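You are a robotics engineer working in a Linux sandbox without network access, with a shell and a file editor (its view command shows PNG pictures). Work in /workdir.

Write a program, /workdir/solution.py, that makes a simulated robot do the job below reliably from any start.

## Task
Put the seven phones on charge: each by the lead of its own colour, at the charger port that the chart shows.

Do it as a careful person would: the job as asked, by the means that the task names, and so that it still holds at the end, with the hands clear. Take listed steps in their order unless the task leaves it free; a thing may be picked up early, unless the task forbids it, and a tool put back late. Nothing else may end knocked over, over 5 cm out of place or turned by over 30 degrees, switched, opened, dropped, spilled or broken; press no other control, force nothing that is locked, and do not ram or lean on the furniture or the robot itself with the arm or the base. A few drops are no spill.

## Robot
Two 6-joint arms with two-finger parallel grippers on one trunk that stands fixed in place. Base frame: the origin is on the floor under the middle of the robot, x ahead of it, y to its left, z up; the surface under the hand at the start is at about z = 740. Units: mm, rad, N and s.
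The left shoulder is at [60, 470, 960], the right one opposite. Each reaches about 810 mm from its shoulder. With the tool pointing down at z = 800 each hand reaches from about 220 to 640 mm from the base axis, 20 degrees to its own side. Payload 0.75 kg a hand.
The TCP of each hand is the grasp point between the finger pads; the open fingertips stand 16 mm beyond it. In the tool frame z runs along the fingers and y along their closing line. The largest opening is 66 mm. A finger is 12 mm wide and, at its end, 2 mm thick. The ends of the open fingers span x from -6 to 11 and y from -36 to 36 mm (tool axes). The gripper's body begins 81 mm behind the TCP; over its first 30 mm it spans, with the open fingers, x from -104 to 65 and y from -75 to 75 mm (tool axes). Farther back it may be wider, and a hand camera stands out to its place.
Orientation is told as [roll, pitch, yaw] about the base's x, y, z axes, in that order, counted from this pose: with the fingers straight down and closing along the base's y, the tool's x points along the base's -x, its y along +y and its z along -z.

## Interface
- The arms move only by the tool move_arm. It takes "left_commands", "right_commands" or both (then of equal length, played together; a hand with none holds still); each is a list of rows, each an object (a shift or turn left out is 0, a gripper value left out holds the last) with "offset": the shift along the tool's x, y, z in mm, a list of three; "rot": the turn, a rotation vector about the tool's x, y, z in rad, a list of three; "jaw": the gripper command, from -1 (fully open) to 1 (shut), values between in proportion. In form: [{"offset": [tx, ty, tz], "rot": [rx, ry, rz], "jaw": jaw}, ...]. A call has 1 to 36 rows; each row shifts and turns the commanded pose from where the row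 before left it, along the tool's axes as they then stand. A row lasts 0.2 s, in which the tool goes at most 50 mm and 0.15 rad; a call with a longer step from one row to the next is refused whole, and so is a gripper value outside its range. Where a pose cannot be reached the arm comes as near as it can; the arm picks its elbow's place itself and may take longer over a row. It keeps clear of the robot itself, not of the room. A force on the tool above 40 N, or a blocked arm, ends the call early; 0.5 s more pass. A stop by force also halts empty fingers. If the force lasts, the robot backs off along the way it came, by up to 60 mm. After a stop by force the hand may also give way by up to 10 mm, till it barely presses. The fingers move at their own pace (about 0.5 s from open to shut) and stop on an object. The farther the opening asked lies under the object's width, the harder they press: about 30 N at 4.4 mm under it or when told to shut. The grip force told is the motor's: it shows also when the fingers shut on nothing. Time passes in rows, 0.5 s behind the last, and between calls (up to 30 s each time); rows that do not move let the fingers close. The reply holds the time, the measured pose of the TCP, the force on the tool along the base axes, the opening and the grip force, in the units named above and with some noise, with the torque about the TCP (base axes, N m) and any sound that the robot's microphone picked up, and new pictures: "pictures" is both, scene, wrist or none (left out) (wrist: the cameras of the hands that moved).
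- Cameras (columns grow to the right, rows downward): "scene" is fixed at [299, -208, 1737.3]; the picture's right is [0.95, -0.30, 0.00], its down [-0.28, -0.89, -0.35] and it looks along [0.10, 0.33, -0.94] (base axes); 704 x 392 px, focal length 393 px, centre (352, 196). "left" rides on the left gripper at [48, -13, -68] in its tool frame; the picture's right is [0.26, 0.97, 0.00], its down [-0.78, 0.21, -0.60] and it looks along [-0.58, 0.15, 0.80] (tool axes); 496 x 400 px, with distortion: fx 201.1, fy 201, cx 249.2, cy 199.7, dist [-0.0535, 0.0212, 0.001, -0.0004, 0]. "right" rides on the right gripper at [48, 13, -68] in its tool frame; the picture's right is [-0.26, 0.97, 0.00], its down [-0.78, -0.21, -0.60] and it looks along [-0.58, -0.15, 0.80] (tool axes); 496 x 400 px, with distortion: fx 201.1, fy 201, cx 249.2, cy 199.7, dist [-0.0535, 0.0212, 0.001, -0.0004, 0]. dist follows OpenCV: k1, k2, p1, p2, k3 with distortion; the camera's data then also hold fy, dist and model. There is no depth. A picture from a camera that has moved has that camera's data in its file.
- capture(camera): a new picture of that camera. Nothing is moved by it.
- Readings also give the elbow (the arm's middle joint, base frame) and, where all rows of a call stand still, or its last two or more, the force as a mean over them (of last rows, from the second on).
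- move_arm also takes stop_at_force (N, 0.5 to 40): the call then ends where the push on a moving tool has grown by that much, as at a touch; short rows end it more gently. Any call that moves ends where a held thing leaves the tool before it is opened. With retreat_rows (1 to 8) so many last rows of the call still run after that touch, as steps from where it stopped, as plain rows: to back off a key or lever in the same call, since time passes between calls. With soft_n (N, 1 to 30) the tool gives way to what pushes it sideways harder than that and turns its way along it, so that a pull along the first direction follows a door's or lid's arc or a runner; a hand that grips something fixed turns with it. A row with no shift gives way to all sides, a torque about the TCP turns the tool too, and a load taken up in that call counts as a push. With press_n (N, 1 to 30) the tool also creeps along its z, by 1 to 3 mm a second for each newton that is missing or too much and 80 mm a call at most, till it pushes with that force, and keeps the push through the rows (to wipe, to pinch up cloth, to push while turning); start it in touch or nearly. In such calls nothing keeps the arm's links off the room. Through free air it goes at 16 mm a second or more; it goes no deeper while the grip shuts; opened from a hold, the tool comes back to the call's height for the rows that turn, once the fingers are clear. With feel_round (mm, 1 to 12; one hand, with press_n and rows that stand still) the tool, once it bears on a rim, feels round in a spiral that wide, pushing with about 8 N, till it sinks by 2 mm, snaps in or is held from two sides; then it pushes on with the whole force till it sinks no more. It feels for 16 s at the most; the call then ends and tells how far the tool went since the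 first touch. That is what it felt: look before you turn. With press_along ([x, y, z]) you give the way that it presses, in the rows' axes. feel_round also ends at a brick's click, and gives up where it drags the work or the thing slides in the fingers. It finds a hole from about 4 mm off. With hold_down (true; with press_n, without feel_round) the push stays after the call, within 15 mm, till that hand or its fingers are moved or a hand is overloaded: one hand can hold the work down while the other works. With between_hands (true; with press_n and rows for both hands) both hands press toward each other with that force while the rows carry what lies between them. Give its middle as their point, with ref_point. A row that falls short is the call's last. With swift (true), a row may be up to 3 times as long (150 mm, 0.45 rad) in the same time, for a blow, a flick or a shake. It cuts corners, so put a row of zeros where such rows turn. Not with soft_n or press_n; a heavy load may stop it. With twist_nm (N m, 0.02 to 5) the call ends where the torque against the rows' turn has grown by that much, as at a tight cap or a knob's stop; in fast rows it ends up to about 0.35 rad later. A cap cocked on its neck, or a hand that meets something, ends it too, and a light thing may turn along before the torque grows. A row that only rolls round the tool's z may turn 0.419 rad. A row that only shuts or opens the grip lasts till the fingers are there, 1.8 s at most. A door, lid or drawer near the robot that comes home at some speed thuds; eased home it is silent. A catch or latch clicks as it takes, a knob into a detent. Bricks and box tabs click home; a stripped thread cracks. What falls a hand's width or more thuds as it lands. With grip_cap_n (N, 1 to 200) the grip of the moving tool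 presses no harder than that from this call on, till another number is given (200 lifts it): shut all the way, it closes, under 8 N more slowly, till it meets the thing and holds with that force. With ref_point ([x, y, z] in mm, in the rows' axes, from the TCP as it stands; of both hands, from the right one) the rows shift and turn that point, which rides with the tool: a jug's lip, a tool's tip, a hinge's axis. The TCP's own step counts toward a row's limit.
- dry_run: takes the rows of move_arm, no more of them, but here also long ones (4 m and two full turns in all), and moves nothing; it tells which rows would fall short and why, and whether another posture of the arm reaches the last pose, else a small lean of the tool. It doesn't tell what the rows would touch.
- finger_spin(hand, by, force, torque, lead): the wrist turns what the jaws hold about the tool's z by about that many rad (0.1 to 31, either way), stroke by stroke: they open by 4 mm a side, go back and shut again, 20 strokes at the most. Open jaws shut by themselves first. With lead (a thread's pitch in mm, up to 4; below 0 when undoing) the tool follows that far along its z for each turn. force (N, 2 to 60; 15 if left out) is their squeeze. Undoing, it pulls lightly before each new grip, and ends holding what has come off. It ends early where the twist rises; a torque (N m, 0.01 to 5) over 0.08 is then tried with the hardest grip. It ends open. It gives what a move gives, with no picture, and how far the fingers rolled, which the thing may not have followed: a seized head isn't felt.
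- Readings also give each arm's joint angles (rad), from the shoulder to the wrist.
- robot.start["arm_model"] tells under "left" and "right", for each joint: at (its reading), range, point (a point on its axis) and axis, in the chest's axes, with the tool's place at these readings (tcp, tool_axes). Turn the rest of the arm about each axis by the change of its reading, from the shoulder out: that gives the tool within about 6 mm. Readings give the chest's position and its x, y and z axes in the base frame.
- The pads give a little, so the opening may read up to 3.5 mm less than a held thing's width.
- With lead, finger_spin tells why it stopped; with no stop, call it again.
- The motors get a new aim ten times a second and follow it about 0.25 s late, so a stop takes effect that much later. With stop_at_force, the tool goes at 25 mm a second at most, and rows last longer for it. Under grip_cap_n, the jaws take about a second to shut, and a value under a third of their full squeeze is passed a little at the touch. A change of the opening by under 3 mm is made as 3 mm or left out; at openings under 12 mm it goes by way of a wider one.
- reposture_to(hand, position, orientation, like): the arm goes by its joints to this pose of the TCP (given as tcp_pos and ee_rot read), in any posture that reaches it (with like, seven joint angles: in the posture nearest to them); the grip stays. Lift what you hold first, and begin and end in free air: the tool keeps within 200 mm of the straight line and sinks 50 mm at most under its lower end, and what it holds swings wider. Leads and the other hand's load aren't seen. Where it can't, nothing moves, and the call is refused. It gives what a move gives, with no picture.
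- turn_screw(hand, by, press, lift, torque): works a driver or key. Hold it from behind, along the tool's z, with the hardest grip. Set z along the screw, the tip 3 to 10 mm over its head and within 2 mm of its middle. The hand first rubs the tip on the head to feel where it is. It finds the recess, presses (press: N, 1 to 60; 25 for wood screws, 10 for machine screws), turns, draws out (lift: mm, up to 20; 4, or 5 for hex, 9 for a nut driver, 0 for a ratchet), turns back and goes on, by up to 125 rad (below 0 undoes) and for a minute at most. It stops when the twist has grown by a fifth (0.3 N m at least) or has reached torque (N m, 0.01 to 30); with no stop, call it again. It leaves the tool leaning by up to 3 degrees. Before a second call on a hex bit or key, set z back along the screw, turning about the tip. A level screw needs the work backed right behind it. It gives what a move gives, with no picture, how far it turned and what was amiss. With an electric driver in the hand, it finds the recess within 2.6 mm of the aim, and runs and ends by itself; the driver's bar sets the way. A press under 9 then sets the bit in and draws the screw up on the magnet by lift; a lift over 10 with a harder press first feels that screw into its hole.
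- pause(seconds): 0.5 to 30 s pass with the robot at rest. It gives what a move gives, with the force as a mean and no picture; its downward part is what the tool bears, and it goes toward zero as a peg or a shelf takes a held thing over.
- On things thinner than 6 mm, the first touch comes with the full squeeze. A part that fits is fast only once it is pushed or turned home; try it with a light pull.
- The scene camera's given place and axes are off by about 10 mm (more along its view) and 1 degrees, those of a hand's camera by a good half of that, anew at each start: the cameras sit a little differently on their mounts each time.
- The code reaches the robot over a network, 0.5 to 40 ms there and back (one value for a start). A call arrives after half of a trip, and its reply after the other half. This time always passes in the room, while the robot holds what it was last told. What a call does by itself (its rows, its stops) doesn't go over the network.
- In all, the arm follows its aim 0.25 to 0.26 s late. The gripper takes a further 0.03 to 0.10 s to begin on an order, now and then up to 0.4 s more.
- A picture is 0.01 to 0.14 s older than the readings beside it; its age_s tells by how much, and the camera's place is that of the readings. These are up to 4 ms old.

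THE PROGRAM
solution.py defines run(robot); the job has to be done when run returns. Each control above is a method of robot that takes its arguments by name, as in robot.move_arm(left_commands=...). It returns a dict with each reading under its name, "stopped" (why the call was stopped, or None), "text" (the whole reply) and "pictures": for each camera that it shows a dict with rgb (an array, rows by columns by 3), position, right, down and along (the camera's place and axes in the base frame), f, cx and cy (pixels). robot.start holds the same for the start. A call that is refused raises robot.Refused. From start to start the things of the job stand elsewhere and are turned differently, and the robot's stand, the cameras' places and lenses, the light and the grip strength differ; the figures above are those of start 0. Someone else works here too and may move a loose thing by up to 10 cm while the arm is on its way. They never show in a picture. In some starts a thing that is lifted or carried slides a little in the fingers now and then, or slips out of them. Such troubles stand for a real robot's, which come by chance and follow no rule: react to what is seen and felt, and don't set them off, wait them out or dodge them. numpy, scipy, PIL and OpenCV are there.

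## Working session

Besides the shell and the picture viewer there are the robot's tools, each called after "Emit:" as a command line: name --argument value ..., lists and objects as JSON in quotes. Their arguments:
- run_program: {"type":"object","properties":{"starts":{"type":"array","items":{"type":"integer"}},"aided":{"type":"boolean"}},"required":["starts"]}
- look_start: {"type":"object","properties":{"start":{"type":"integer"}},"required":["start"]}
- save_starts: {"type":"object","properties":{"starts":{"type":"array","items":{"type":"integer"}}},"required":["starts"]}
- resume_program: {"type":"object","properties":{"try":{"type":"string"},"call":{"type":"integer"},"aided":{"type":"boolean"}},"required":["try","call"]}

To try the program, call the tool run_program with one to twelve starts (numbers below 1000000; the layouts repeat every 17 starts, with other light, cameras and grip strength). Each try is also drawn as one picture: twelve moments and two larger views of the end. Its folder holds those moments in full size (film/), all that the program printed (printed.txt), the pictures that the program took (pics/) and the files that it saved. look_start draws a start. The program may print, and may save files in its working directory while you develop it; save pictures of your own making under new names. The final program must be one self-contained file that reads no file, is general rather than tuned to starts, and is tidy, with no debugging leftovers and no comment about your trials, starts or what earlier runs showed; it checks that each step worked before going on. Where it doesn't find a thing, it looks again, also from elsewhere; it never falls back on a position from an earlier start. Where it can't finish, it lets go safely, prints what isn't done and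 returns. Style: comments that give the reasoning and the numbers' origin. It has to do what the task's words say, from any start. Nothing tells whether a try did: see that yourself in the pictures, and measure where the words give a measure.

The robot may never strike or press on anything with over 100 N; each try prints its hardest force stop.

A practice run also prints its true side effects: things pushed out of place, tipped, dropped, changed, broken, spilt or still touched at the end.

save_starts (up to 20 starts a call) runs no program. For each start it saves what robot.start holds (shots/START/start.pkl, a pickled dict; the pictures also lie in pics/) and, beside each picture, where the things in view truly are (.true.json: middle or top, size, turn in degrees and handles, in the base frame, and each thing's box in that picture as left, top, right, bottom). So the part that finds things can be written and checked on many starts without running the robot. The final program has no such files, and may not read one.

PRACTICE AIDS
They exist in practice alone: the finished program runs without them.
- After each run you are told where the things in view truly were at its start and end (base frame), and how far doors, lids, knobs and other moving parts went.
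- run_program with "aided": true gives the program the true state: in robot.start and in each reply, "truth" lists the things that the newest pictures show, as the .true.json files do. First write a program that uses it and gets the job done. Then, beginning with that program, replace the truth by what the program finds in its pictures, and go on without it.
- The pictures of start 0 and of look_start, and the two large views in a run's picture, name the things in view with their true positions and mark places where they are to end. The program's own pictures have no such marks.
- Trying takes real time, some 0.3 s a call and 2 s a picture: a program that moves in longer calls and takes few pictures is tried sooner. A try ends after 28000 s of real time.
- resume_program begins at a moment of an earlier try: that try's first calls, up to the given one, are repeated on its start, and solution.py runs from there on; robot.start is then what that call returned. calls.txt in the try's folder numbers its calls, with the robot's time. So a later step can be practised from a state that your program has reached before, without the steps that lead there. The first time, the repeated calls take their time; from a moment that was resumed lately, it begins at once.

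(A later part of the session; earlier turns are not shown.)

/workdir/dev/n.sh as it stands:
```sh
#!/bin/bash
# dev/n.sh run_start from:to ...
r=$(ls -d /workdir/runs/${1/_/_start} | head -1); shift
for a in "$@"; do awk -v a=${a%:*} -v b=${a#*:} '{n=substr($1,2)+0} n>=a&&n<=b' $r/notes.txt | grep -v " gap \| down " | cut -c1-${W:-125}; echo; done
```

View /workdir/v/a.png

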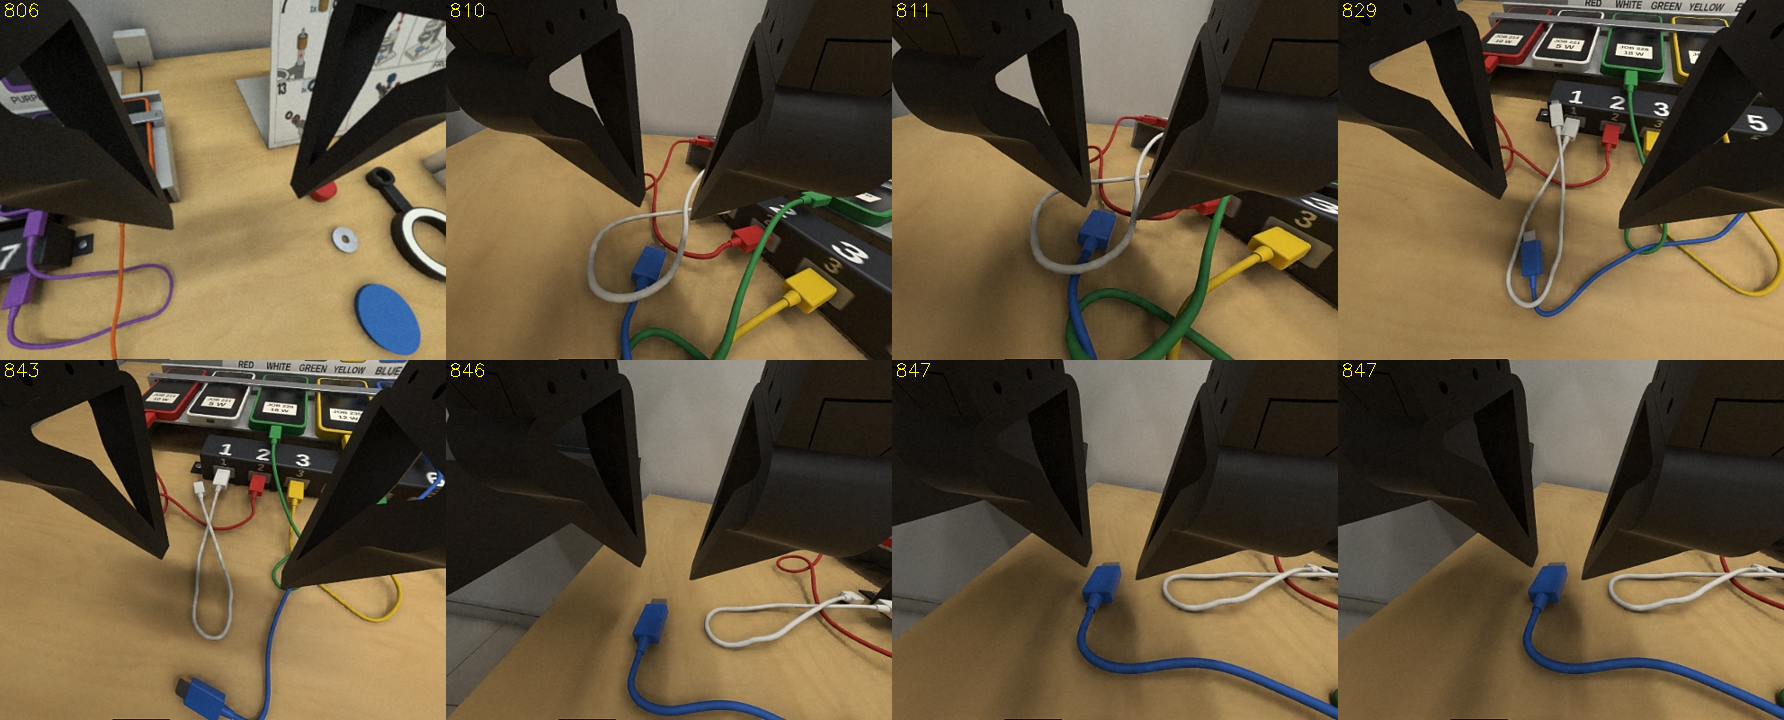

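```bash
cd /workdir; grep -h -A12 -E " lay (on|None)" runs/0{19,2?}_start*/notes.txt | grep -E " lay |=====" | head -40; grep -c MISSED runs/024_start*/notes.txt
```

```text
#59   lay on edge 22 0.73
#65 ===== room red narrow
#125   lay on edge 78.00 -0.73
#131 ===== white narrow 28.39
#149 ===== white narrow 33.76
#170   lay on its side 78.00 -0.73
#176 ===== tug white narrow
#188 ===== white narrow 42.51
#107   lay on its side 78.00 -0.73
#113 ===== green narrow 25.83
#373   lay on edge 78.00 0.73
#379 ===== purple wide 72.16
#394 ===== purple wide 75.88
#816   lay on edge 78.00 -0.73
#828 ===== blue wide 130.91
#852   lay on edge 78.00 0.73
#858 ===== tug blue wide
runs/024_start1/notes.txt:4
runs/024_start12/notes.txt:4
runs/024_start13/notes.txt:1
runs/024_start14/notes.txt:1
runs/024_start15/notes.txt:0
runs/024_start16/notes.txt:0
runs/024_start2/notes.txt:0
runs/024_start3/notes.txt:0
runs/024_start4/notes.txt:3
runs/024_start5/notes.txt:1
runs/024_start6/notes.txt:0
runs/024_start8/notes.txt:0
```

```bash
cd /workdir && cat src/a_geom.py; cat dev/fake.py; cat dev/mk.sh dev/final.sh
```

```text
from collections import Counter, namedtuple
from itertools import combinations, permutations

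import cv2
import numpy as np
from scipy.spatial.transform import Rotation

X, Y, Z = np.eye(3)
DEG = np.pi / 180


# ---------------------------------------------------------------- geometry

def turn(vector):
    return Rotation.from_rotvec(vector).as_matrix()


def turn_vector(matrix):
    return Rotation.from_matrix(matrix).as_rotvec()


def unit(v):
    return v / np.maximum(np.linalg.norm(v, axis=-1, keepdims=True), 1e-9)


class Pose:
    """A frame in its parent: calling it maps points, @ chains frames."""

    def __init__(self, R=np.eye(3), p=(0, 0, 0)):
        self.R, self.p = np.array(R, float), np.array(p, float)

    def __matmul__(self, other):
        return Pose(self.R @ other.R, self(other.p))

    def __call__(self, points):
        return np.asarray(points, float) @ self.R.T + self.p

    def inv(self):
        return Pose(self.R.T, -self.R.T @ self.p)

    def moved(self, step):
        """Shifted by step[:3] and turned in place by step[3:], in the parent's axes."""
        return Pose(turn(step[3:6]) @ self.R, self.p + step[:3])

    def shifted(self, shift):
        return Pose(self.R, self.p + shift)

    def minus(self, other):
        return np.r_[self.p - other.p, turn_vector(self.R @ other.R.T)]

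    @property
    def heading(self):
        """Where the frame's y axis says that it faces, as an angle from the parent's x."""
        return np.arctan2(-self.R[0, 1], self.R[1, 1])


def slopes(function, size):
    """Jacobian of function(step) at step = 0."""
    zero = function(np.zeros(size))
    return np.stack([(function(1e-5 * e) - zero) / 1e-5 for e in np.eye(size)], -1)


def spread(*sigmas):
    """Information matrix of independent errors with these standard deviations."""
    return np.diag(1 / np.hstack(sigmas) ** 2.0)


# ---------------------------------------------------------------- pictures

class Picture:
    def __init__(self, data):
        self.rgb = data["rgb"].astype(np.float32)
        # The strongest channel tells any colour from black, whatever its hue.
        self.value = self.rgb.max(2)
        self.focal = np.array([data["f"], data.get("fy", data["f"])])
        self.centre = np.array([data["cx"], data["cy"]])
        self.dist = np.array(data.get("dist", np.zeros(5)), float)
        axes = np.array([data["right"], data["down"], data["along"]], float).T
        self.told = Pose(Rotation.from_matrix(axes).as_matrix(), data["position"])
        self.likeness = {}

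    def pixels(self, points):
        """Camera-frame points to pixels; what is behind or far aside lands outside."""
        xy = np.clip(points[..., :2] / np.maximum(points[..., 2:], 1.0), -2.2, 2.2)
        x, y = xy[..., 0], xy[..., 1]
        k1, k2, p1, p2, k3 = self.dist
        r2 = x * x + y * y
        radial = 1 + r2 * (k1 + r2 * (k2 + r2 * k3))
        bent = np.stack([x * radial + 2 * p1 * x * y + p2 * (r2 + 2 * x * x),
                         y * radial + p1 * (r2 + 2 * y * y) + 2 * p2 * x * y], -1)
        return np.where((points[..., 2:] > 1.0) & (r2[..., None] < 4), bent * self.focal + self.centre, -1e3)

    def cover(self, solids):
        """Mask of the pixels that these convex solids (camera-frame corners) cover."""
        mask = np.zeros(self.value.shape, np.uint8)
        for corners in solids:
            hull = cv2.convexHull((corners[:, :2] / np.maximum(corners[:, 2:], 1)).astype(np.float32))[:, 0]
            rim = np.concatenate([np.linspace(a, b, 12) for a, b in zip(hull, np.roll(hull, -1, 0))])
            rim /= np.maximum(1, np.linalg.norm(rim, axis=1, keepdims=True) / 1.9)
            uv = self.pixels(10 * np.c_[rim, np.ones(len(rim))])
            cv2.fillPoly(mask, [np.round(8 * uv).astype(np.int32)], 1, shift=3)
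        return mask

    def inside(self, uv, margin=3):
        return ((uv > margin) & (uv < np.array(self.value.shape[::-1]) - 1 - margin)).all(-1)


def sample(image, uv, border=cv2.BORDER_REPLICATE):
    """The image at any array of pixel places."""
    flat = uv.reshape(-1, 2)
    grid = np.resize(flat, (len(flat) // 1024 + 1, 1024, 2)).astype(np.float32)
    values = cv2.remap(image, grid, None, cv2.INTER_LINEAR, borderMode=border)
    return values.reshape((-1,) + image.shape[2:])[:len(flat)].reshape(uv.shape[:-1] + image.shape[2:])


def find_edges(image, uv, normal, reach):
    """Nearest strong edge along each normal: its offset (px) and contrast.

    In a grey image only a rise counts; in a colour image any change does.
    """
    steps = np.arange(-reach - 1.5, reach + 1.6, 0.5)
    line = uv[:, None] + steps[:, None] * normal[:, None]
    across = (normal[:, ::-1] * [1, -1])[:, None]
    profile = sum(sample(image, line + s * across) for s in (-1, 0, 1)) / 3
    rise = profile[:, 4:] + profile[:, 3:-1] - profile[:, 1:-3] - profile[:, :-4]
    if image.ndim == 3:
        rise = np.linalg.norm(rise, axis=2)
    at = steps[2:-2]
    peak = (rise[:, 1:-1] >= rise[:, :-2]) & (rise[:, 1:-1] > rise[:, 2:])
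    best = np.argmax(peak * rise[:, 1:-1] / (1 + (at[1:-1] / reach) ** 2), 1) + 1
    n = np.arange(len(uv))
    a, b, c = rise[n, best - 1], rise[n, best], rise[n, best + 1]
    offset = at[best] + 0.25 * (a - c) / np.minimum(a - 2 * b + c, -1e-6)
    found = peak[n, best - 1] & (b > 0)
    return np.where(found, offset, 0), np.where(found, b / 2, 0)


class Edges:
    """Points on a thing's edges, each with the edge's direction and its brighter side."""

    def __init__(self):
        self.rows = np.zeros((0, 14))

    def line(self, a, b, bright, count, face=(0, 0, 0), room=50.0, tag=0):
        """face: the surface's normal; room: mm to the next edge, which blurs into this one."""
        a, b = np.array(a, float), np.array(b, float)
        rows = [np.r_[a + (b - a) * t, unit(b - a), unit(np.array(bright, float)), face, room, tag]
                for t in (np.arange(count) + 0.5) / count]
        self.rows = np.vstack([self.rows, rows])

    @property
    def points(self):
        return self.rows[:, :3]

    @property
    def tags(self):
        return self.rows[:, 13]

    def project(self, picture, camera):
        """Pixels, normals toward the bright side, and which edges face the camera large enough."""
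        view = camera.inv()
        uv = picture.pixels(view(self.points))
        along = unit(picture.pixels(view(self.points + 0.1 * self.rows[:, 3:6])) - uv)
        normal = along[:, ::-1] * [1, -1]
        scale = 10 * ((picture.pixels(view(self.points + 0.1 * self.rows[:, 6:9])) - uv) * normal).sum(1)
        face = self.rows[:, 9:12]
        facing = ((unit(camera.p - self.points) * face).sum(1) > 0.2) | ~face.any(1)
        shown = picture.inside(uv) & facing & (abs(scale) * self.rows[:, 12] > 2)
        return uv, normal * np.sign(scale)[:, None], shown


# information: what the pictures say of the pose; seated: tags of the edges that sit right;
# share: their part of all edges that should show.
Fit = namedtuple("Fit", "pose information seated share")


def fit_edges(views, guess, prior, reaches, start=None, eye=lambda pose: pose, faint=4.0, bloom=0.2):
    """Finds the pose that puts a thing's edges onto those in the pictures.

    views: (picture, image, edges, usable); usable(camera, edges, uv) says what is not hidden.
    eye(pose) is the camera in the thing's frame; prior is the information in the guess.
    """
    pose = start or guess
    for reach in reaches:
        information, pull, seated, count = np.zeros((6, 6)), np.zeros(6), [], 0
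        for picture, image, edges, usable in views:
            uv, normal, shown = edges.project(picture, eye(pose))
            if usable:
                shown &= usable(eye(pose), edges, uv)
            if shown.sum() < 3:
                continue
            points, normal = edges.points[shown], normal[shown]
            offset, contrast = find_edges(image, uv[shown], normal, reach)
            J = slopes(lambda step: (picture.pixels(eye(pose.moved(step)).inv()(points)) * normal).sum(1), 6)
            # Neighbouring points share their errors, so each counts as good to half a pixel only.
            weight = (contrast > faint) * np.minimum(1, contrast / (4 * faint)) / (1 + (offset / (0.3 * reach)) ** 2)
            weight /= max(0.5, 0.25 * reach) ** 2
            # Blur makes bright parts look fatter: each kind of edge may be off as a whole.
            kinds = edges.tags[shown][:, None] == np.unique(edges.tags)
            A = np.c_[J, offset, kinds]
            N = A.T @ (A * weight[:, None])
            N = N[:7, :7] - N[:7, 7:] @ np.linalg.solve(N[7:, 7:] + spread([bloom] * kinds.shape[1]), N[7:, :7])
            information += N[:6, :6]
            pull += N[:6, 6]
            count += shown.sum()
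            seated += list(edges.tags[shown][(contrast > 2 * faint) & (abs(offset) < 0.6)])
        pose = pose.moved(np.linalg.solve(information + prior, pull - prior @ pose.minus(guess)))
    return Fit(pose, information, np.array(seated), len(seated) / max(count, 1))
# smoke test: runs the handling code against an ideal arm with canned pictures
exec(open('/workdir/dev/lib.py').read())
os.makedirs('/tmp/smoke',exist_ok=True)
run,call=sys.argv[1].split(':');start,logs=load(run);d=glob.glob('/workdir/runs/'+run.replace('_','_start'))[0]
js=sorted((int(f.split('job')[-1][:-4]),f) for f in glob.glob(d+'/job*.pkl'));n,f=[j for j in js if j[0]>=int(call)][0]
job=Job(Fake(start));load_job(job,f);l=next(l for l in logs[n:] if l['r']['pictures']);side=list(l['r']['pictures'])[0];arm=job.arms[side=='right'];arm.q=None;arm.read(l['r']);rgb(l['r']['pictures'][side]);p=arm.picture()
os.chdir('/tmp/smoke');cam=arm.camera
def note(*a):
    if a[0].strip() not in('find','gap','feel','down','seen','push','sitting','aim'): print(*[fmt(x) for x in a])
uv, shown = table_view(p, cam, TABLE, steep=0.6)
for colour, cover in job.leads.items(): cover[shown] = sample(lead_likeness(p, colour), uv[shown]) > 0
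class A: camera=cam;reply={}
job.overlook=lambda *a:(A,p)
e=End(sys.argv[2],WIDE if sys.argv[3]=='wide' else NARROW)
for a in job.arms:
    def play(rows,look,a=a,**o):
        a.told=a.command;q=a.chain.solve(a.command,a.q);a.q=a.q if q is None else q
        for r in rows:
            if 'jaw' in r: a.opening=max(33*(1-r['jaw']),e.plug.width-.6)
        if job.hold and np.isfinite(job.hold.snaps) and job.hold.tip[0]>job.mouths[e][0]+5 and not job.hold.home: a.snaps+=1
    a.play=play;a.picture=lambda:p;a.locate=lambda *a,**k:None
pose=job.find(e);job.current=e.colour
real=fit_plug
def fit_plug(picture,camera,colour,plug,guess,*a,**k): return real(picture,camera,colour,plug,guess,*a,**k) if camera is cam else Fit(guess,0,[],1)
def shows(*a): return True
def snap(*a): pass
for name,f in dict(drag=lambda:job.drag(e,pose),lost=lambda:job.drag(e),shift=lambda:job.shift(e,pose),clear=lambda:job.clear(e),c1=lambda:job.connect(e),c2=lambda:job.connect(e),review=job.review,
      rec=lambda:(job.pick(e,pose,job.direct_grip(e,pose)),job.hold.lift(job.columns),job.recover()),aud=lambda:(setattr(arm,'pops',1),job.audit()),plug=lambda:job.plug_in(e.colour)).items():
    t=time.time();print('---',name);job.seen[e]=pose;job.attempt(f);print('%.1f s'%(time.time()-t),len(job.seated))
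#!/bin/bash
# dev build: dev/mk.sh 'RESUME="..."' 'OVERVIEW=True'
cd /workdir; cat src/[a-y]_*.py dev/devbase.py > solution.py; for l in "$@"; do echo "$l" >> solution.py; done; python -c "import ast;ast.parse(open('solution.py').read())"
#!/bin/bash
cd /workdir; cat src/[a-y]_*.py | grep -v '#dev$' | sed 's/#final //' > solution.py; python -c "import ast;ast.parse(open('solution.py').read())"
```

```bash
cd /workdir && grep -h " shut " runs/0{19,2?}_start*/notes.txt | awk '{print $3}' | sort -n | uniq -c | tr '\n' ';'; echo; grep -H -E "shut (1[2-4]\.[2-9]|13|14|16\.[2-9]|17|18|19|2[0-9])" runs/0{19,2?}_start*/notes.txt | cut -c1-100; echo; for f in runs/024_start{1,12,4}/notes.txt; do grep -E "=====|MISSED|measure|relaxed" $f | grep -B4 -A3 MISSED | cut -c1-120; echo; done | head -90
```

```text
     15 0.00;     21 the;      1 0.80;      2 0.90;      1 1.00;      1 1.10;      2 1.20;      2 1.30;      3 1.40;      6 1.50;      3 1.60;      2 1.70;      2 1.80;     10 1.90;      3 2.00;      3 2.10;      2 2.20;      1 2.30;      2 2.40;      3 2.60;      1 2.70;      1 3.20;      1 3.80;      1 4.40;      1 5.90;      1 6.70;     28 6.80;      3 6.90;      5 7.00;      1 7.70;      1 8.20;      1 9.30;      1 10.10;      1 10.40;     33 11.70;    117 11.80;     56 11.90;    105 12.00;      1 12.10;      5 12.20;      1 12.30;      1 12.50;      1 13.20;      2 13.40;      1 13.50;      1 13.70;      4 13.90;      1 14.60;      1 14.70;      1 15.20;      2 15.60;      7 15.70;    131 15.80;    109 15.90;     91 16.00;      5 16.10;      3 16.20;      1 16.30;      2 16.40;      1 16.50;      1 16.90;      1 17.00;      2 17.20;      1 17.30;      1 18.10;
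runs/019_start8/notes.txt:#78   shut 13.40 28.10 [-0.86  0.77  0.66 -0.33 -0.62 -0.55]
runs/019_start8/notes.txt:#274   shut 14.60 28.20 [-2.09  4.99  1.19  1.08 -0.78  0.95]
runs/019_start8/notes.txt:#569   shut 14.70 27.70 [ 0.91  0.31  1.12 -0.03 -0.34  0.05]
runs/019_start8/notes.txt:#787   shut 12.20 28.40 [ 1.22 -3.56  3.59  0.08 -0.36  7.91]
runs/019_start8/notes.txt:#982   shut 12.20 27.20 [ 2.42 -3.24  2.21 -0.34 -0.68 -0.55]
runs/019_start8/notes.txt:#1031   shut 17.30 27.50 [ 0.69 -3.13  1.37 -0.91 -1.32 -0.48]
runs/019_start8/notes.txt:#1059   shut 16.20 28.30 [ 2.3  -1.77  3.41 -0.67 -1.42 -0.13]
runs/019_start8/notes.txt:#1259   shut 16.20 28.10 [-1.93 -1.02 -0.96 -0.22 -0.13  0.35]
runs/019_start8/notes.txt:#1485   shut 16.20 27.80 [ 0.83 -0.8   1.44  0.56 -0.73  1.34]
runs/020_start0/notes.txt:#110   shut 13.20 30.40 [-0.59  0.82  0.65  0.   -0.66 -0.41]
runs/020_start0/notes.txt:#467   shut 16.40 30.10 [ 0.97 -1.36  2.02  0.39 -0.46 -0.05]
runs/020_start1/notes.txt:#277   shut 12.20 33.00 [-0.41 -0.17  0.98 -0.22  0.05 -0.65]
runs/020_start1/notes.txt:#357   shut 16.40 32.60 [-0.51 -0.01  0.21 -0.75 -0.28 -0.68]
runs/020_start1/notes.txt:#713   shut 16.90 33.20 [ 1.86 -3.07  4.95 -0.27 -0.51 -0.91]
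runs/021_start1/notes.txt:#506   shut 12.50 33.30 [ 2.59 -0.57  2.21  0.36  0.14  0.16]
runs/021_start12/notes.txt:#596   shut 13.40 32.70 [ 0.04  3.15  0.96 -0.4  -0.55  0.01]
runs/021_start13/notes.txt:#438   shut 12.20 24.50 [ 0.48  1.92  0.73 -0.35 -0.41 -1.13]
runs/021_start13/notes.txt:#871   shut 12.20 22.70 [ 3.31 -0.16  1.36  0.44 -0.51  0.12]
runs/021_start2/notes.txt:#838   shut 16.50 33.10 [ 1.23  0.99  4.05 -0.11 -0.66  0.21]
runs/021_start4/notes.txt:#113   shut 13.90 30.00 [ 0.38  0.71  0.15  0.16 -0.54  1.  ]
runs/021_start4/notes.txt:#143   shut 13.90 30.00 [ 0.59 -0.06  0.82 -0.66 -1.01  0.36]
runs/021_start4/notes.txt:#158   shut 13.90 30.00 [ 0.11  0.98  0.99 -0.61 -1.11  0.34]
runs/021_start4/notes.txt:#175   shut 13.90 30.30 [-1.23  3.62 -0.47 -0.35 -0.57  1.22]
runs/021_start4/notes.txt:#555   shut 13.70 29.80 [ 0.54  1.18  0.57 -0.78 -0.85  0.61]
runs/021_start7/notes.txt:#521   shut 12.30 26.10 [ 1.1  -0.97  1.12  0.6  -0.19  0.9 ]
runs/021_start9/notes.txt:#262   shut 16.30 31.20 [ 3.58  1.86  1.83  0.38 -0.91 -0.22]
runs/024_start13/notes.txt:#58   shut 17.00 23.50 [-0.34 -0.14  0.79 -0.53 -0.83 -0.07]
runs/024_start13/notes.txt:#124   shut 13.50 24.00 [-0.95  0.27  1.26 -0.57 -0.49  0.42]
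runs/024_start4/notes.txt:#372   shut 18.10 30.10 [ 1.15 -0.18  0.86  0.64 -0.42 -0.  ]
runs/024_start5/notes.txt:#815   shut 17.20 32.80 [-1.17  0.44  1.22 -1.08 -1.18 -1.48]
runs/024_start5/notes.txt:#851   shut 17.20 32.80 [ 1.19 -0.52  0.7  -1.29 -1.08 -0.32]

#61 ===== purple narrow 19.43
#74   measure 0.97 33 [ 5.4   0.    0.62  0.16 16.43 -0.04] 11.80
#75   measure 0.94 33 [ 0.31  0.   -0.32 -0.64  0.46 -0.  ] 11.80
#98   relaxed [11.12  0.67 -2.23] [0.5 3.9 1.4] False
#98   MISSED
#100   measure 0.63 24 [-1.88 -0.24 -4.41  0.05 15.7   0.17] 11.80
#114   relaxed [10.28 -3.55  0.34] [-5.7 -6.4  4.1] False
#114   MISSED
#116   measure 0.97 33 [-2.54  0.    0.12  0.32 -9.76 -0.01] 11.80
#132   relaxed [-4.76 10.5   4.08] [-15.9  -1.2  15.6] False
#132   MISSED
#134   measure 0.94 33 [ 3.89 -0.04  2.32  0.04 -6.49  0.02] 11.80
#147   relaxed [ 8.   -3.53 -1.41] [-6.7 -6.7  4.8] False
#147   MISSED
#149   measure 0.56 22 [ -1.92   0.17   1.07   0.09 -14.76   0.37] 11.80
#156 ===== purple narrow 22.53
#167   measure 0.81 35 [ 1.66 -0.14  1.24 -0.15 -2.87  0.97] 11.80

#631 ===== orange wide 107.62
#644   measure 0.93 51 [-0.36 -0.28  0.27 -0.04 -3.59  0.8 ] 15.80
#645   measure 0.85 47 [-0.47 -0.18  0.35 -0.29  0.48 -0.39] 15.80
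#663   relaxed [ 0.38 -0.69 -0.04] [ 5.7 -8.2  1.1] False
#663   MISSED
#665   measure 0.87 48 [ 1.27  0.29  0.36 -0.04 -6.29 -0.98] 15.80
#685   relaxed [ 4.72 -0.58 -0.2 ] [ 2.3 -5.8  5.6] False
#685   MISSED
#687   measure 0.80 44 [-1.07 -0.49  0.63 -0.17  1.35 -0.44] 15.80
#705   relaxed [-1.44 -1.27 -6.23] [ 6.4 -9.8 -0.7] False
#705   MISSED
#707   measure 0.89 50 [-0.41 -0.09  0.51 -0.03 -1.02  0.24] 15.80
#726   relaxed [ 7.03 -0.61 -0.49] [ 7.8 -8.7  3.4] True
#729 ===== orange narrow 110.86
#742   measure 0.77 34 [ -1.72   0.52   3.89   0.11 -11.52   1.22] 11.80
#743   measure 0.86 38 [ 0.08 -0.34 -2.25  0.14  5.12 -0.15] 11.80
#764   relaxed [-0.71 -0.19 -4.21] [ 6.5  7.6 -3.1] False
#764   MISSED
#766   measure 0.93 41 [-1.08  0.15  0.46  0.47  1.54 -0.75] 11.80
#784   relaxed [4.43 0.59 1.05] [-1.8 -0.6  5.2] True
#786 ===== survey 113.73

#529 ===== yellow wide 98.30
#540   measure 1.00 51 [ 2.06  0.08 -1.71 -0.1  -2.3   0.04] 16.00
#541   measure 1.00 51 [-0.31 -0.12  0.15  0.32  0.79  0.18] 16.00
#560   relaxed [-0.43 -3.6   0.38] [-4.9  0.2  2.8] False
#560   MISSED
#562   measure 0.90 47 [-0.86 -0.25  0.46  0.    0.09 -0.21] 16.00
#581   relaxed [ 7.73 -0.24  0.4 ] [-9.8  4.3  6.6] True
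#584 ===== yellow narrow 101.10
--
#959 ===== purple narrow 159.13
#970   measure 0.91 29 [ 4.78  0.    1.33  0.01 18.32 -0.  ] 12.00
#971   measure 1.00 32 [ 1.67 -0.03 -3.49 -0.34  0.71  0.08] 11.80
#985   relaxed [ 8.56 -2.44 -0.3 ] [-5.2 -7.6  3.2] False
#985   MISSED
#987   measure 0.95 39 [ -7.8   -0.14   1.31   0.12 -18.08   0.19] 11.80
#1006   relaxed [ 3.88  0.38 -1.32] [2.7 7.6 1.4] False
#1006   MISSED
#1008   measure 0.95 40 [-2.44  0.07  0.78  0.45  0.88 -0.77] 12.00
#1023   relaxed [ 5.8   0.36 -0.16] [-2.1 -0.2  1.4] True
#1026 ===== survey 162.83
```

```bash
cd /workdir && python3 - <<'E'
import glob,cv2,numpy as np
fs=[]
for r,cs in (('1',(74,75,100,116,134,149,167,168)),('4',(970,971,987,1008)),('12',(644,645,665,687,742,743))):
    for c in cs: fs+=sorted(glob.glob('runs/024_start%s/snaps/%04d_*'%(r,c)))[-1:]
ims=[cv2.imread(f) for f in fs]
while len(ims)%6: ims.append(ims[0]*0)
cv2.imwrite('v/a.png',np.vstack([np.hstack(ims[i:i+6]) for i in range(0,len(ims),6)]))
E
W=150 dev/n.sh 024_1 61:100 | grep -vE "gap|down"
```

```text
#61 ===== purple narrow 19.43
#63   find [-35.68 -15.18   0.  ] wide 0.95 0.65 [-40.47  32.65   4.77] 23.20
#63   find [-35.68 -15.18   0.  ] narrow 0.82 0.82 [-23.98 -10.42   3.96] 23.16
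#63   hemmed 0 0
#63   grip (10.29 2.78 right 40.00 21)
#66   aim 1.00 67 [ 0.48  0.08 -0.21 -0.49 -0.82  0.01] [-23.51 -10.34   3.74]
#67   aim 0.97 65 [ 0.9   0.29 -0.09 -0.93 -1.24  0.09] [-22.61 -10.05   3.66]
#71   shut 11.80 32.80 [-0.03  0.92  1.11 -0.32  0.29 -0.28]
#74   measure 0.97 33 [ 5.4   0.    0.62  0.16 16.43 -0.04] 11.80
#74   locate (0.93 232 [-0.11 -0.07 -0.   -0.03 -0.13 -0.09])
#75   measure 0.94 33 [ 0.31  0.   -0.32 -0.64  0.46 -0.  ] 11.80
#75   locate (0.87 133 [-0.07 -0.2  -0.02 -0.    0.04  0.05])
#82   feel 0.11 [-0.96 -0.08 -0.85] [-6.  -6.7  3.3]
#83   feel 0.81 [-0.66 -0.   -0.88] [-6.  -5.9  2.5]
#84   feel 0.21 [0.93 0.05 0.45] [-5.4 -6.   2.7]
#85   feel 0.90 [1.25 0.15 0.63] [-5.9 -6.2  3.5]
#86   feel 1.51 [ 1.63  0.15 -0.15] [-6.3 -6.3  2.6]
#87   feel 1.01 [3.14 0.63 0.42] [-5.5 -6.2  3.2]
#88   push 2.00 [ 6.77 -2.29  0.8 ] [-6.4 -6.   3.8] False False
#89   push 4.00 [ 8.44 -0.47  0.3 ] [-13.1  -8.6   5.1] False False
#90   push 6.00 [ 8.94 -0.17  0.21] [-14.2  -9.    4.5] False False
#91   push 8.00 [9.53 0.05 0.31] [-16.9  -9.3   4.5] False False
#92   push 10.00 [ 9.91  0.22 -0.47] [-22.2 -11.4   5.7] False False
#93   push 12.00 [10.12  0.27 -0.67] [-23.1  -8.8   6. ] False False
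#94   push 14.00 [10.21  0.56 -1.27] [-21.9  -5.2   4.4] False False
#95   push 16.00 [10.4   0.58 -1.55] [-28.8 -10.7   5.6] False False
#96   push 18.00 [10.5   0.66 -1.66] [-31.6 -12.7   5.4] False False
#97   push 26.00 [11.11  0.32 -2.31] [-3.1 -1.8  1.7] False True
#98   relaxed [11.12  0.67 -2.23] [0.5 3.9 1.4] False
#98   MISSED
#100   measure 0.63 24 [-1.88 -0.24 -4.41  0.05 15.7   0.17] 11.80
#100   locate (0.87 108 [-0.18 -0.26  0.03  0.04  0.08  0.04])
```

View /workdir/v/a.png

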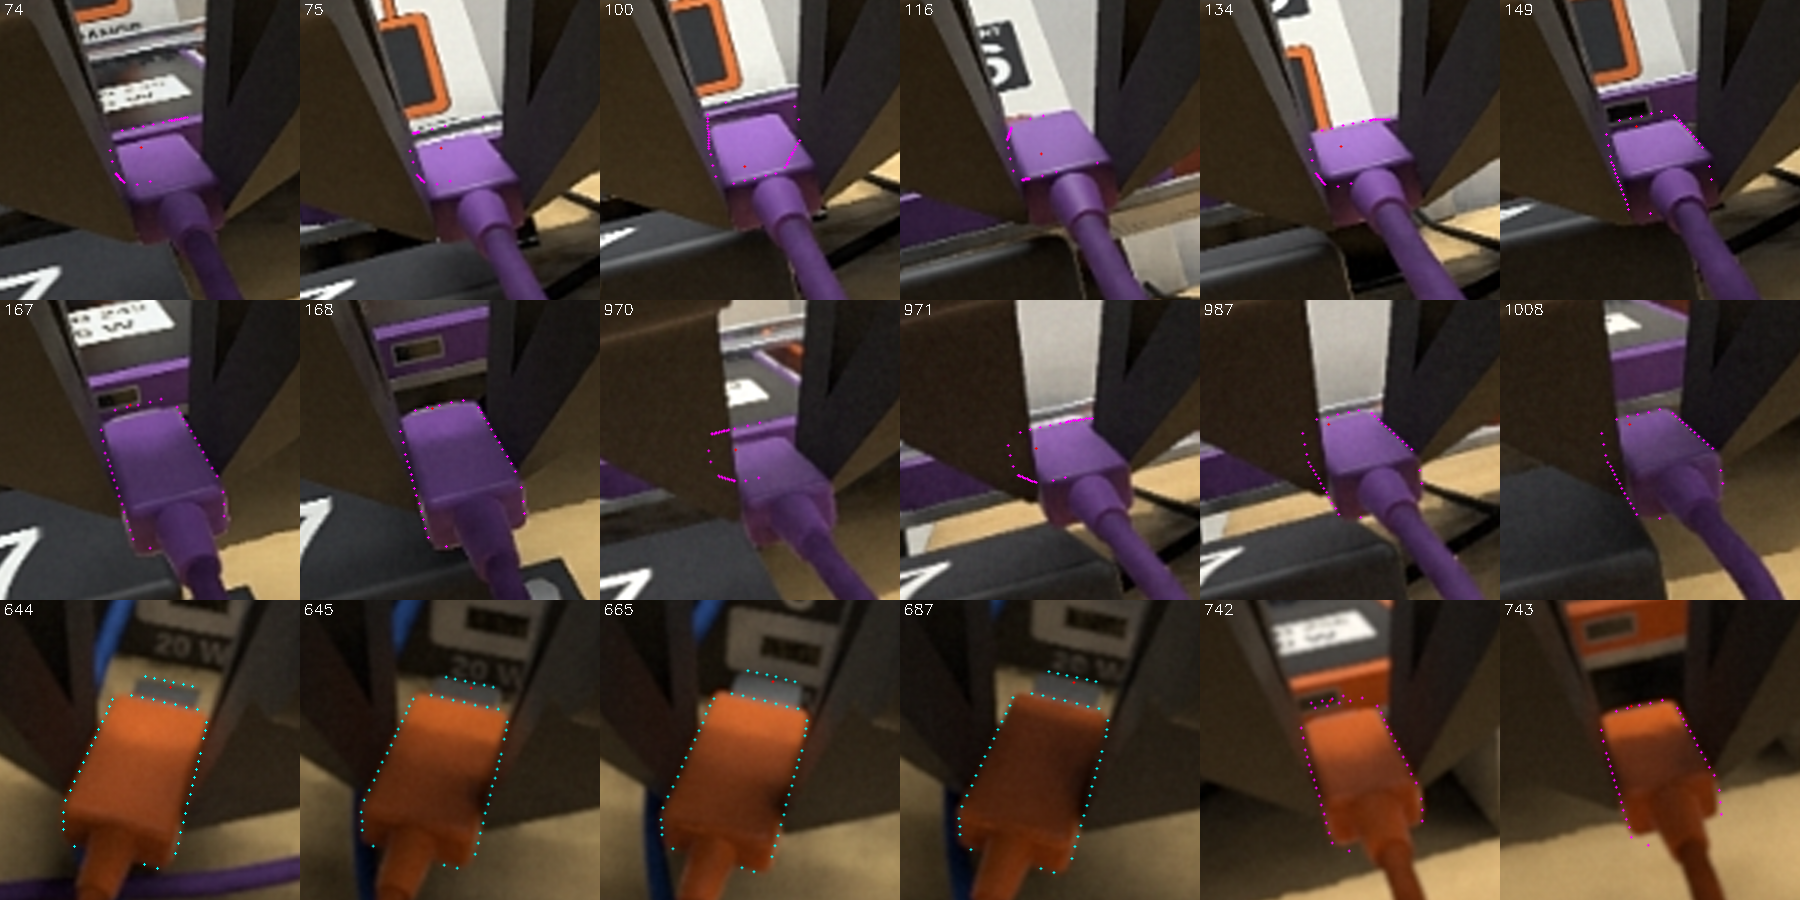

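```bash
cd /workdir && python3 - <<'E'
import re,glob,numpy as np
rows=[]
for f in sorted(glob.glob('runs/024_start*/notes.txt')):
    cur=None
    for l in open(f):
        m=re.match(r'#(\d+) ===== (\w+) (wide|narrow)',l)
        if m: cur=dict(run=f.split('/')[1][9:],n=m[1],c=m[2],k=m[3],ms=[],miss=0,g='');rows.append(cur)
        m=re.match(r'#(\d+)\s+grip \(\S+ \S+ (\w)\w+ (\d+)\.00 (\d+)',l)
        if m and cur: cur['g']=m[2]+m[3]+'/'+m[4]
        m=re.match(r'#(\d+)\s+measure ([\d.]+) (\d+) \[(.*?)\]',l)
        if m: v=[float(x) for x in m[4].split()];cur['ms'].append((float(m[2]),v[0],v[2],v[4]))
        if 'MISSED' in l: cur['miss']+=1
rows=[r for r in rows if r['ms']]
print(len(rows))
for r in rows:
    if r['miss'] or any(m[0]<.8 for m in r['ms']) or abs(r['ms'][0][3])>7 or len(r['ms'])>1 and (abs(r['ms'][1][3])>2.5 or abs(r['ms'][1][2])>.8): print(r['run'],r['n'],r['c'],r['k'],r['g'],'miss',r['miss'],r['ms'][:3])
from collections import Counter
print(Counter((r['k'],r['g'].split('/')[0]) for r in rows))
E
sed -n 1,40p src/b_station.py
```

```text
163
1 61 purple narrow r40/21 miss 4 [(0.97, 5.4, 0.62, 16.43), (0.94, 0.31, -0.32, 0.46), (0.63, -1.88, -4.41, 15.7)]
1 156 purple narrow r30/15 miss 0 [(0.81, 1.66, 1.24, -2.87), (0.95, -2.8, 0.06, 4.39)]
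1 536 red narrow l30/15 miss 0 [(0.79, -3.71, 2.57, 2.15), (0.88, 1.43, 0.32, -3.11)]
12 28 white wide l15/15 miss 0 [(0.95, 2.0, -1.73, -5.72), (0.86, -0.99, 0.41, 3.96)]
12 135 purple narrow r40/15 miss 0 [(0.76, -0.13, 2.44, -3.26), (0.84, -3.97, 0.17, 2.34)]
12 631 orange wide l15/15 miss 3 [(0.93, -0.36, 0.27, -3.59), (0.85, -0.47, 0.35, 0.48), (0.87, 1.27, 0.36, -6.29)]
12 729 orange narrow r30/15 miss 1 [(0.77, -1.72, 3.89, -11.52), (0.86, 0.08, -2.25, 5.12), (0.93, -1.08, 0.46, 1.54)]
13 623 orange narrow r30/15 miss 1 [(0.84, -3.6, 3.76, -4.45), (0.88, -0.23, 0.32, 0.2), (0.88, 1.59, -0.97, 2.06)]
14 256 green narrow l30/15 miss 1 [(0.91, -2.88, 2.03, 1.65), (0.82, 0.47, 1.1, -3.28), (0.92, -3.37, -1.05, 4.96)]
14 360 red narrow l25/15 miss 0 [(0.86, -0.68, 1.17, 1.16), (0.98, 1.51, 0.23, -3.53)]
15 603 yellow wide l30/12 miss 0 [(0.98, -2.49, 1.33, 7.21), (1.0, 0.3, -0.14, -0.25)]
16 474 blue narrow r40/12 miss 0 [(0.96, -3.79, 0.04, 3.98), (0.84, 1.63, 0.91, -2.92)]
16 554 yellow wide l30/15 miss 0 [(0.94, 0.47, 1.63, -5.19), (0.94, -0.51, -1.99, 1.99)]
16 631 orange narrow r30/15 miss 0 [(0.79, 0.2, 1.6, -4.98), (0.93, -0.3, 0.09, -0.48)]
2 113 green narrow l30/15 miss 0 [(0.93, -3.72, 2.51, 2.95), (0.93, 0.8, 0.67, -2.66)]
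2 466 blue narrow l40/15 miss 0 [(0.7, -1.4, 3.17, -4.68), (0.87, -2.1, -1.33, 5.13)]
2 617 orange narrow r30/15 miss 0 [(0.9, -0.38, 0.44, -1.65), (0.82, 1.06, 0.34, -3.09)]
3 28 purple narrow r40/15 miss 0 [(0.8, 0.79, 2.73, -4.59), (0.98, -4.69, -0.13, 6.21)]
3 354 white wide l15/15 miss 0 [(0.86, 1.83, -1.41, -5.98), (0.77, -1.1, 0.55, 4.41)]
3 602 orange narrow r30/15 miss 0 [(0.81, -3.24, 1.26, -1.36), (0.95, -0.28, 1.21, -2.16)]
4 529 yellow wide l15/15 miss 1 [(1.0, 2.06, -1.71, -2.3), (1.0, -0.31, 0.15, 0.79), (0.9, -0.86, 0.46, 0.09)]
4 959 purple narrow r40/15 miss 2 [(0.91, 4.78, 1.33, 18.32), (1.0, 1.67, -3.49, 0.71), (0.95, -7.8, 1.31, -18.08)]
5 175 blue narrow r40/15 miss 0 [(0.77, -5.54, 3.45, 5.96), (0.72, 0.03, -0.1, 0.67)]
5 286 red narrow l25/15 miss 0 [(0.9, -0.85, 0.83, 1.05), (0.98, 1.04, 0.73, -3.57)]
5 330 white wide l15/15 miss 0 [(0.77, -0.0, -0.21, -4.43), (0.85, -1.01, 0.43, -2.16)]
5 520 yellow narrow l30/15 miss 0 [(0.75, 1.5, 1.89, -6.74), (1.0, -1.02, -1.24, 6.08)]
5 706 orange wide r35/15 miss 1 [(1.0, -0.17, 0.4, -0.94), (0.98, 0.41, -0.37, 0.16), (0.93, -0.09, 0.63, -2.35)]
6 544 white wide l15/15 miss 0 [(0.95, 2.01, -1.35, -4.13), (0.92, -1.29, 0.58, 2.61)]
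8 128 green narrow l30/15 miss 0 [(0.78, -1.52, 1.47, 2.72), (0.84, 0.14, 0.61, -1.65)]
8 202 purple narrow r30/15 miss 0 [(0.89, -2.27, 2.9, -9.0), (0.85, -0.4, 0.8, -4.55)]
8 580 blue narrow l40/12 miss 0 [(0.98, -0.36, -0.02, 1.77), (0.85, -1.99, 0.88, -0.08)]
Counter({('wide', 'l30'): 31, ('narrow', 'l30'): 25, ('narrow', 'r30'): 18, ('wide', 'l15'): 17, ('narrow', 'l25'): 13, ('narrow', 'r40'): 7, ('narrow', 'l40'): 7, ('wide', 'r30'): 7, ('wide', 'r40'): 5, ('wide', 'l20'): 5, ('wide', 'l25'): 5, ('narrow', 'l20'): 4, ('wide', 'l40'): 3, ('narrow', 'l35'): 3, ('wide', 'l35'): 3, ('wide', 'r35'): 3, ('narrow', 'l15'): 2, ('wide', 'r25'): 2, ('narrow', 'r20'): 1, ('narrow', 'r15'): 1, ('narrow', 'r25'): 1})


# ---------------------------------------------------------------- the charging station
# Its frame is the program's world: the origin is on the table under the middle port, x runs
# into the ports and y along them to the left. The sizes (mm) are the station's own, measured
# by triangulation from hand-camera pictures; where it stands is found anew each time.

TABLE_Z = 740.0  # in the base frame, as the robot's description gives it
PORT_PITCH, PORT_Z = 46.0, 20.16
CHARGER_TOP, CHARGER_DEPTH, CHARGER_HALF = 42.2, 42.0, 168.0
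PHONE_PITCH, PHONE_X, SOCKET_Z, PHONE_TOP = 84.0, 49.6, 55.83, 61.3
RACK_X, RACK_HALF = 48.0, 305.0

# Outlines of the numerals on the charger's top (mm to the right, mm behind its face).
# The chart is set in the same type.
DIGITS = {
    1: "-1.5,26.1 -7.2,22.3 -6.9,19.1 -1.9,22 -1.6,7.4 -7,7.3 -6.8,4.1 7.4,4.1 7.3,7.2 2.8,7.3 2.3,8.3 "
       "2.5,25.8",
    2: "-3.8,25.7 -6.7,23.3 -7.8,19.8 -3.8,19.5 -2.2,22.1 0,22.5 2.2,21.3 2.1,18.2 -7.2,9.2 -8.1,4.4 6.8,4.3 "
       "6.8,7.8 -3.6,7.9 5.6,15.8 6.9,20 5.7,24 1.6,26.2",
    3: "-1.3,26.4 -5.9,24.5 -8.1,20.3 -4.1,19.8 -1.6,22.6 2,21.9 2.2,17.9 -2.7,16.7 -2.6,13.9 2.7,12.8 "
       "2.7,8.3 -1.6,7.3 -4.3,10.5 -8.1,10.2 -7.2,7.1 -4.5,4.8 0.5,4 5.4,5.5 7.3,9.6 6.4,13.3 3.5,15.4 "
       "6.6,18.4 6.5,22.6 3.9,25.4",
    4: "0.6,26.1 -8.5,11.9 -8.4,8.7 1.2,8.6 1.3,4.2 5.2,4.2 5.4,8.4 8.1,8.7 8.1,11.6 5.3,12 5.5,26 / "
       "1.2,21.3 1.3,11.8 -5.2,11.7",
    5: "-6.6,26.1 -7.3,13.8 -3.7,13.7 -1.3,15.2 1.2,15.1 3.1,13.2 3.1,9.8 1.2,7.6 -2.2,7.7 -4.2,10.1 "
       "-8.1,9.7 -6.4,6.1 -2.3,4.1 3.6,4.7 7.2,8.6 7.1,15 3.2,18.8 -3,18.2 -2.8,22 -2,22.6 6.1,22.7 6.3,25.5 "
       "5.3,26.1",
    6: "1.1,26.3 -3,25.5 -5.8,23.1 -7.5,19.1 -7.7,12.1 -5.9,7 -2.5,4.4 2.1,4.3 5.8,6.5 7.2,10.5 6.6,15 "
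       "4,17.7 0.3,18.3 -3.6,16.6 -3,20.2 -1.3,22.4 1.1,22.4 3.2,20.5 6.7,21.2 4.9,24.8 / -0.8,14.9 1.9,14.3 "
       "3,11.8 2.5,8.6 0.2,7.3 -2.1,8 -3.3,10.3 -3.1,13.5",
    7: "7,26.2 -6.5,26.3 -7.8,25.5 -7.7,22.4 2.7,22.3 -3.1,12.1 -4.7,4.3 -0.4,4.3 1.3,12.5 7.2,22.9",
}
DIGITS = {n: [np.array([p.split(",") for p in loop.split()], float) for loop in text.split("/")]
          for n, text in DIGITS.items()}
DIGIT_MIDDLE = 15.2


def port_place(number):
    return np.array([0, PORT_PITCH * (4 - number), PORT_Z])
```

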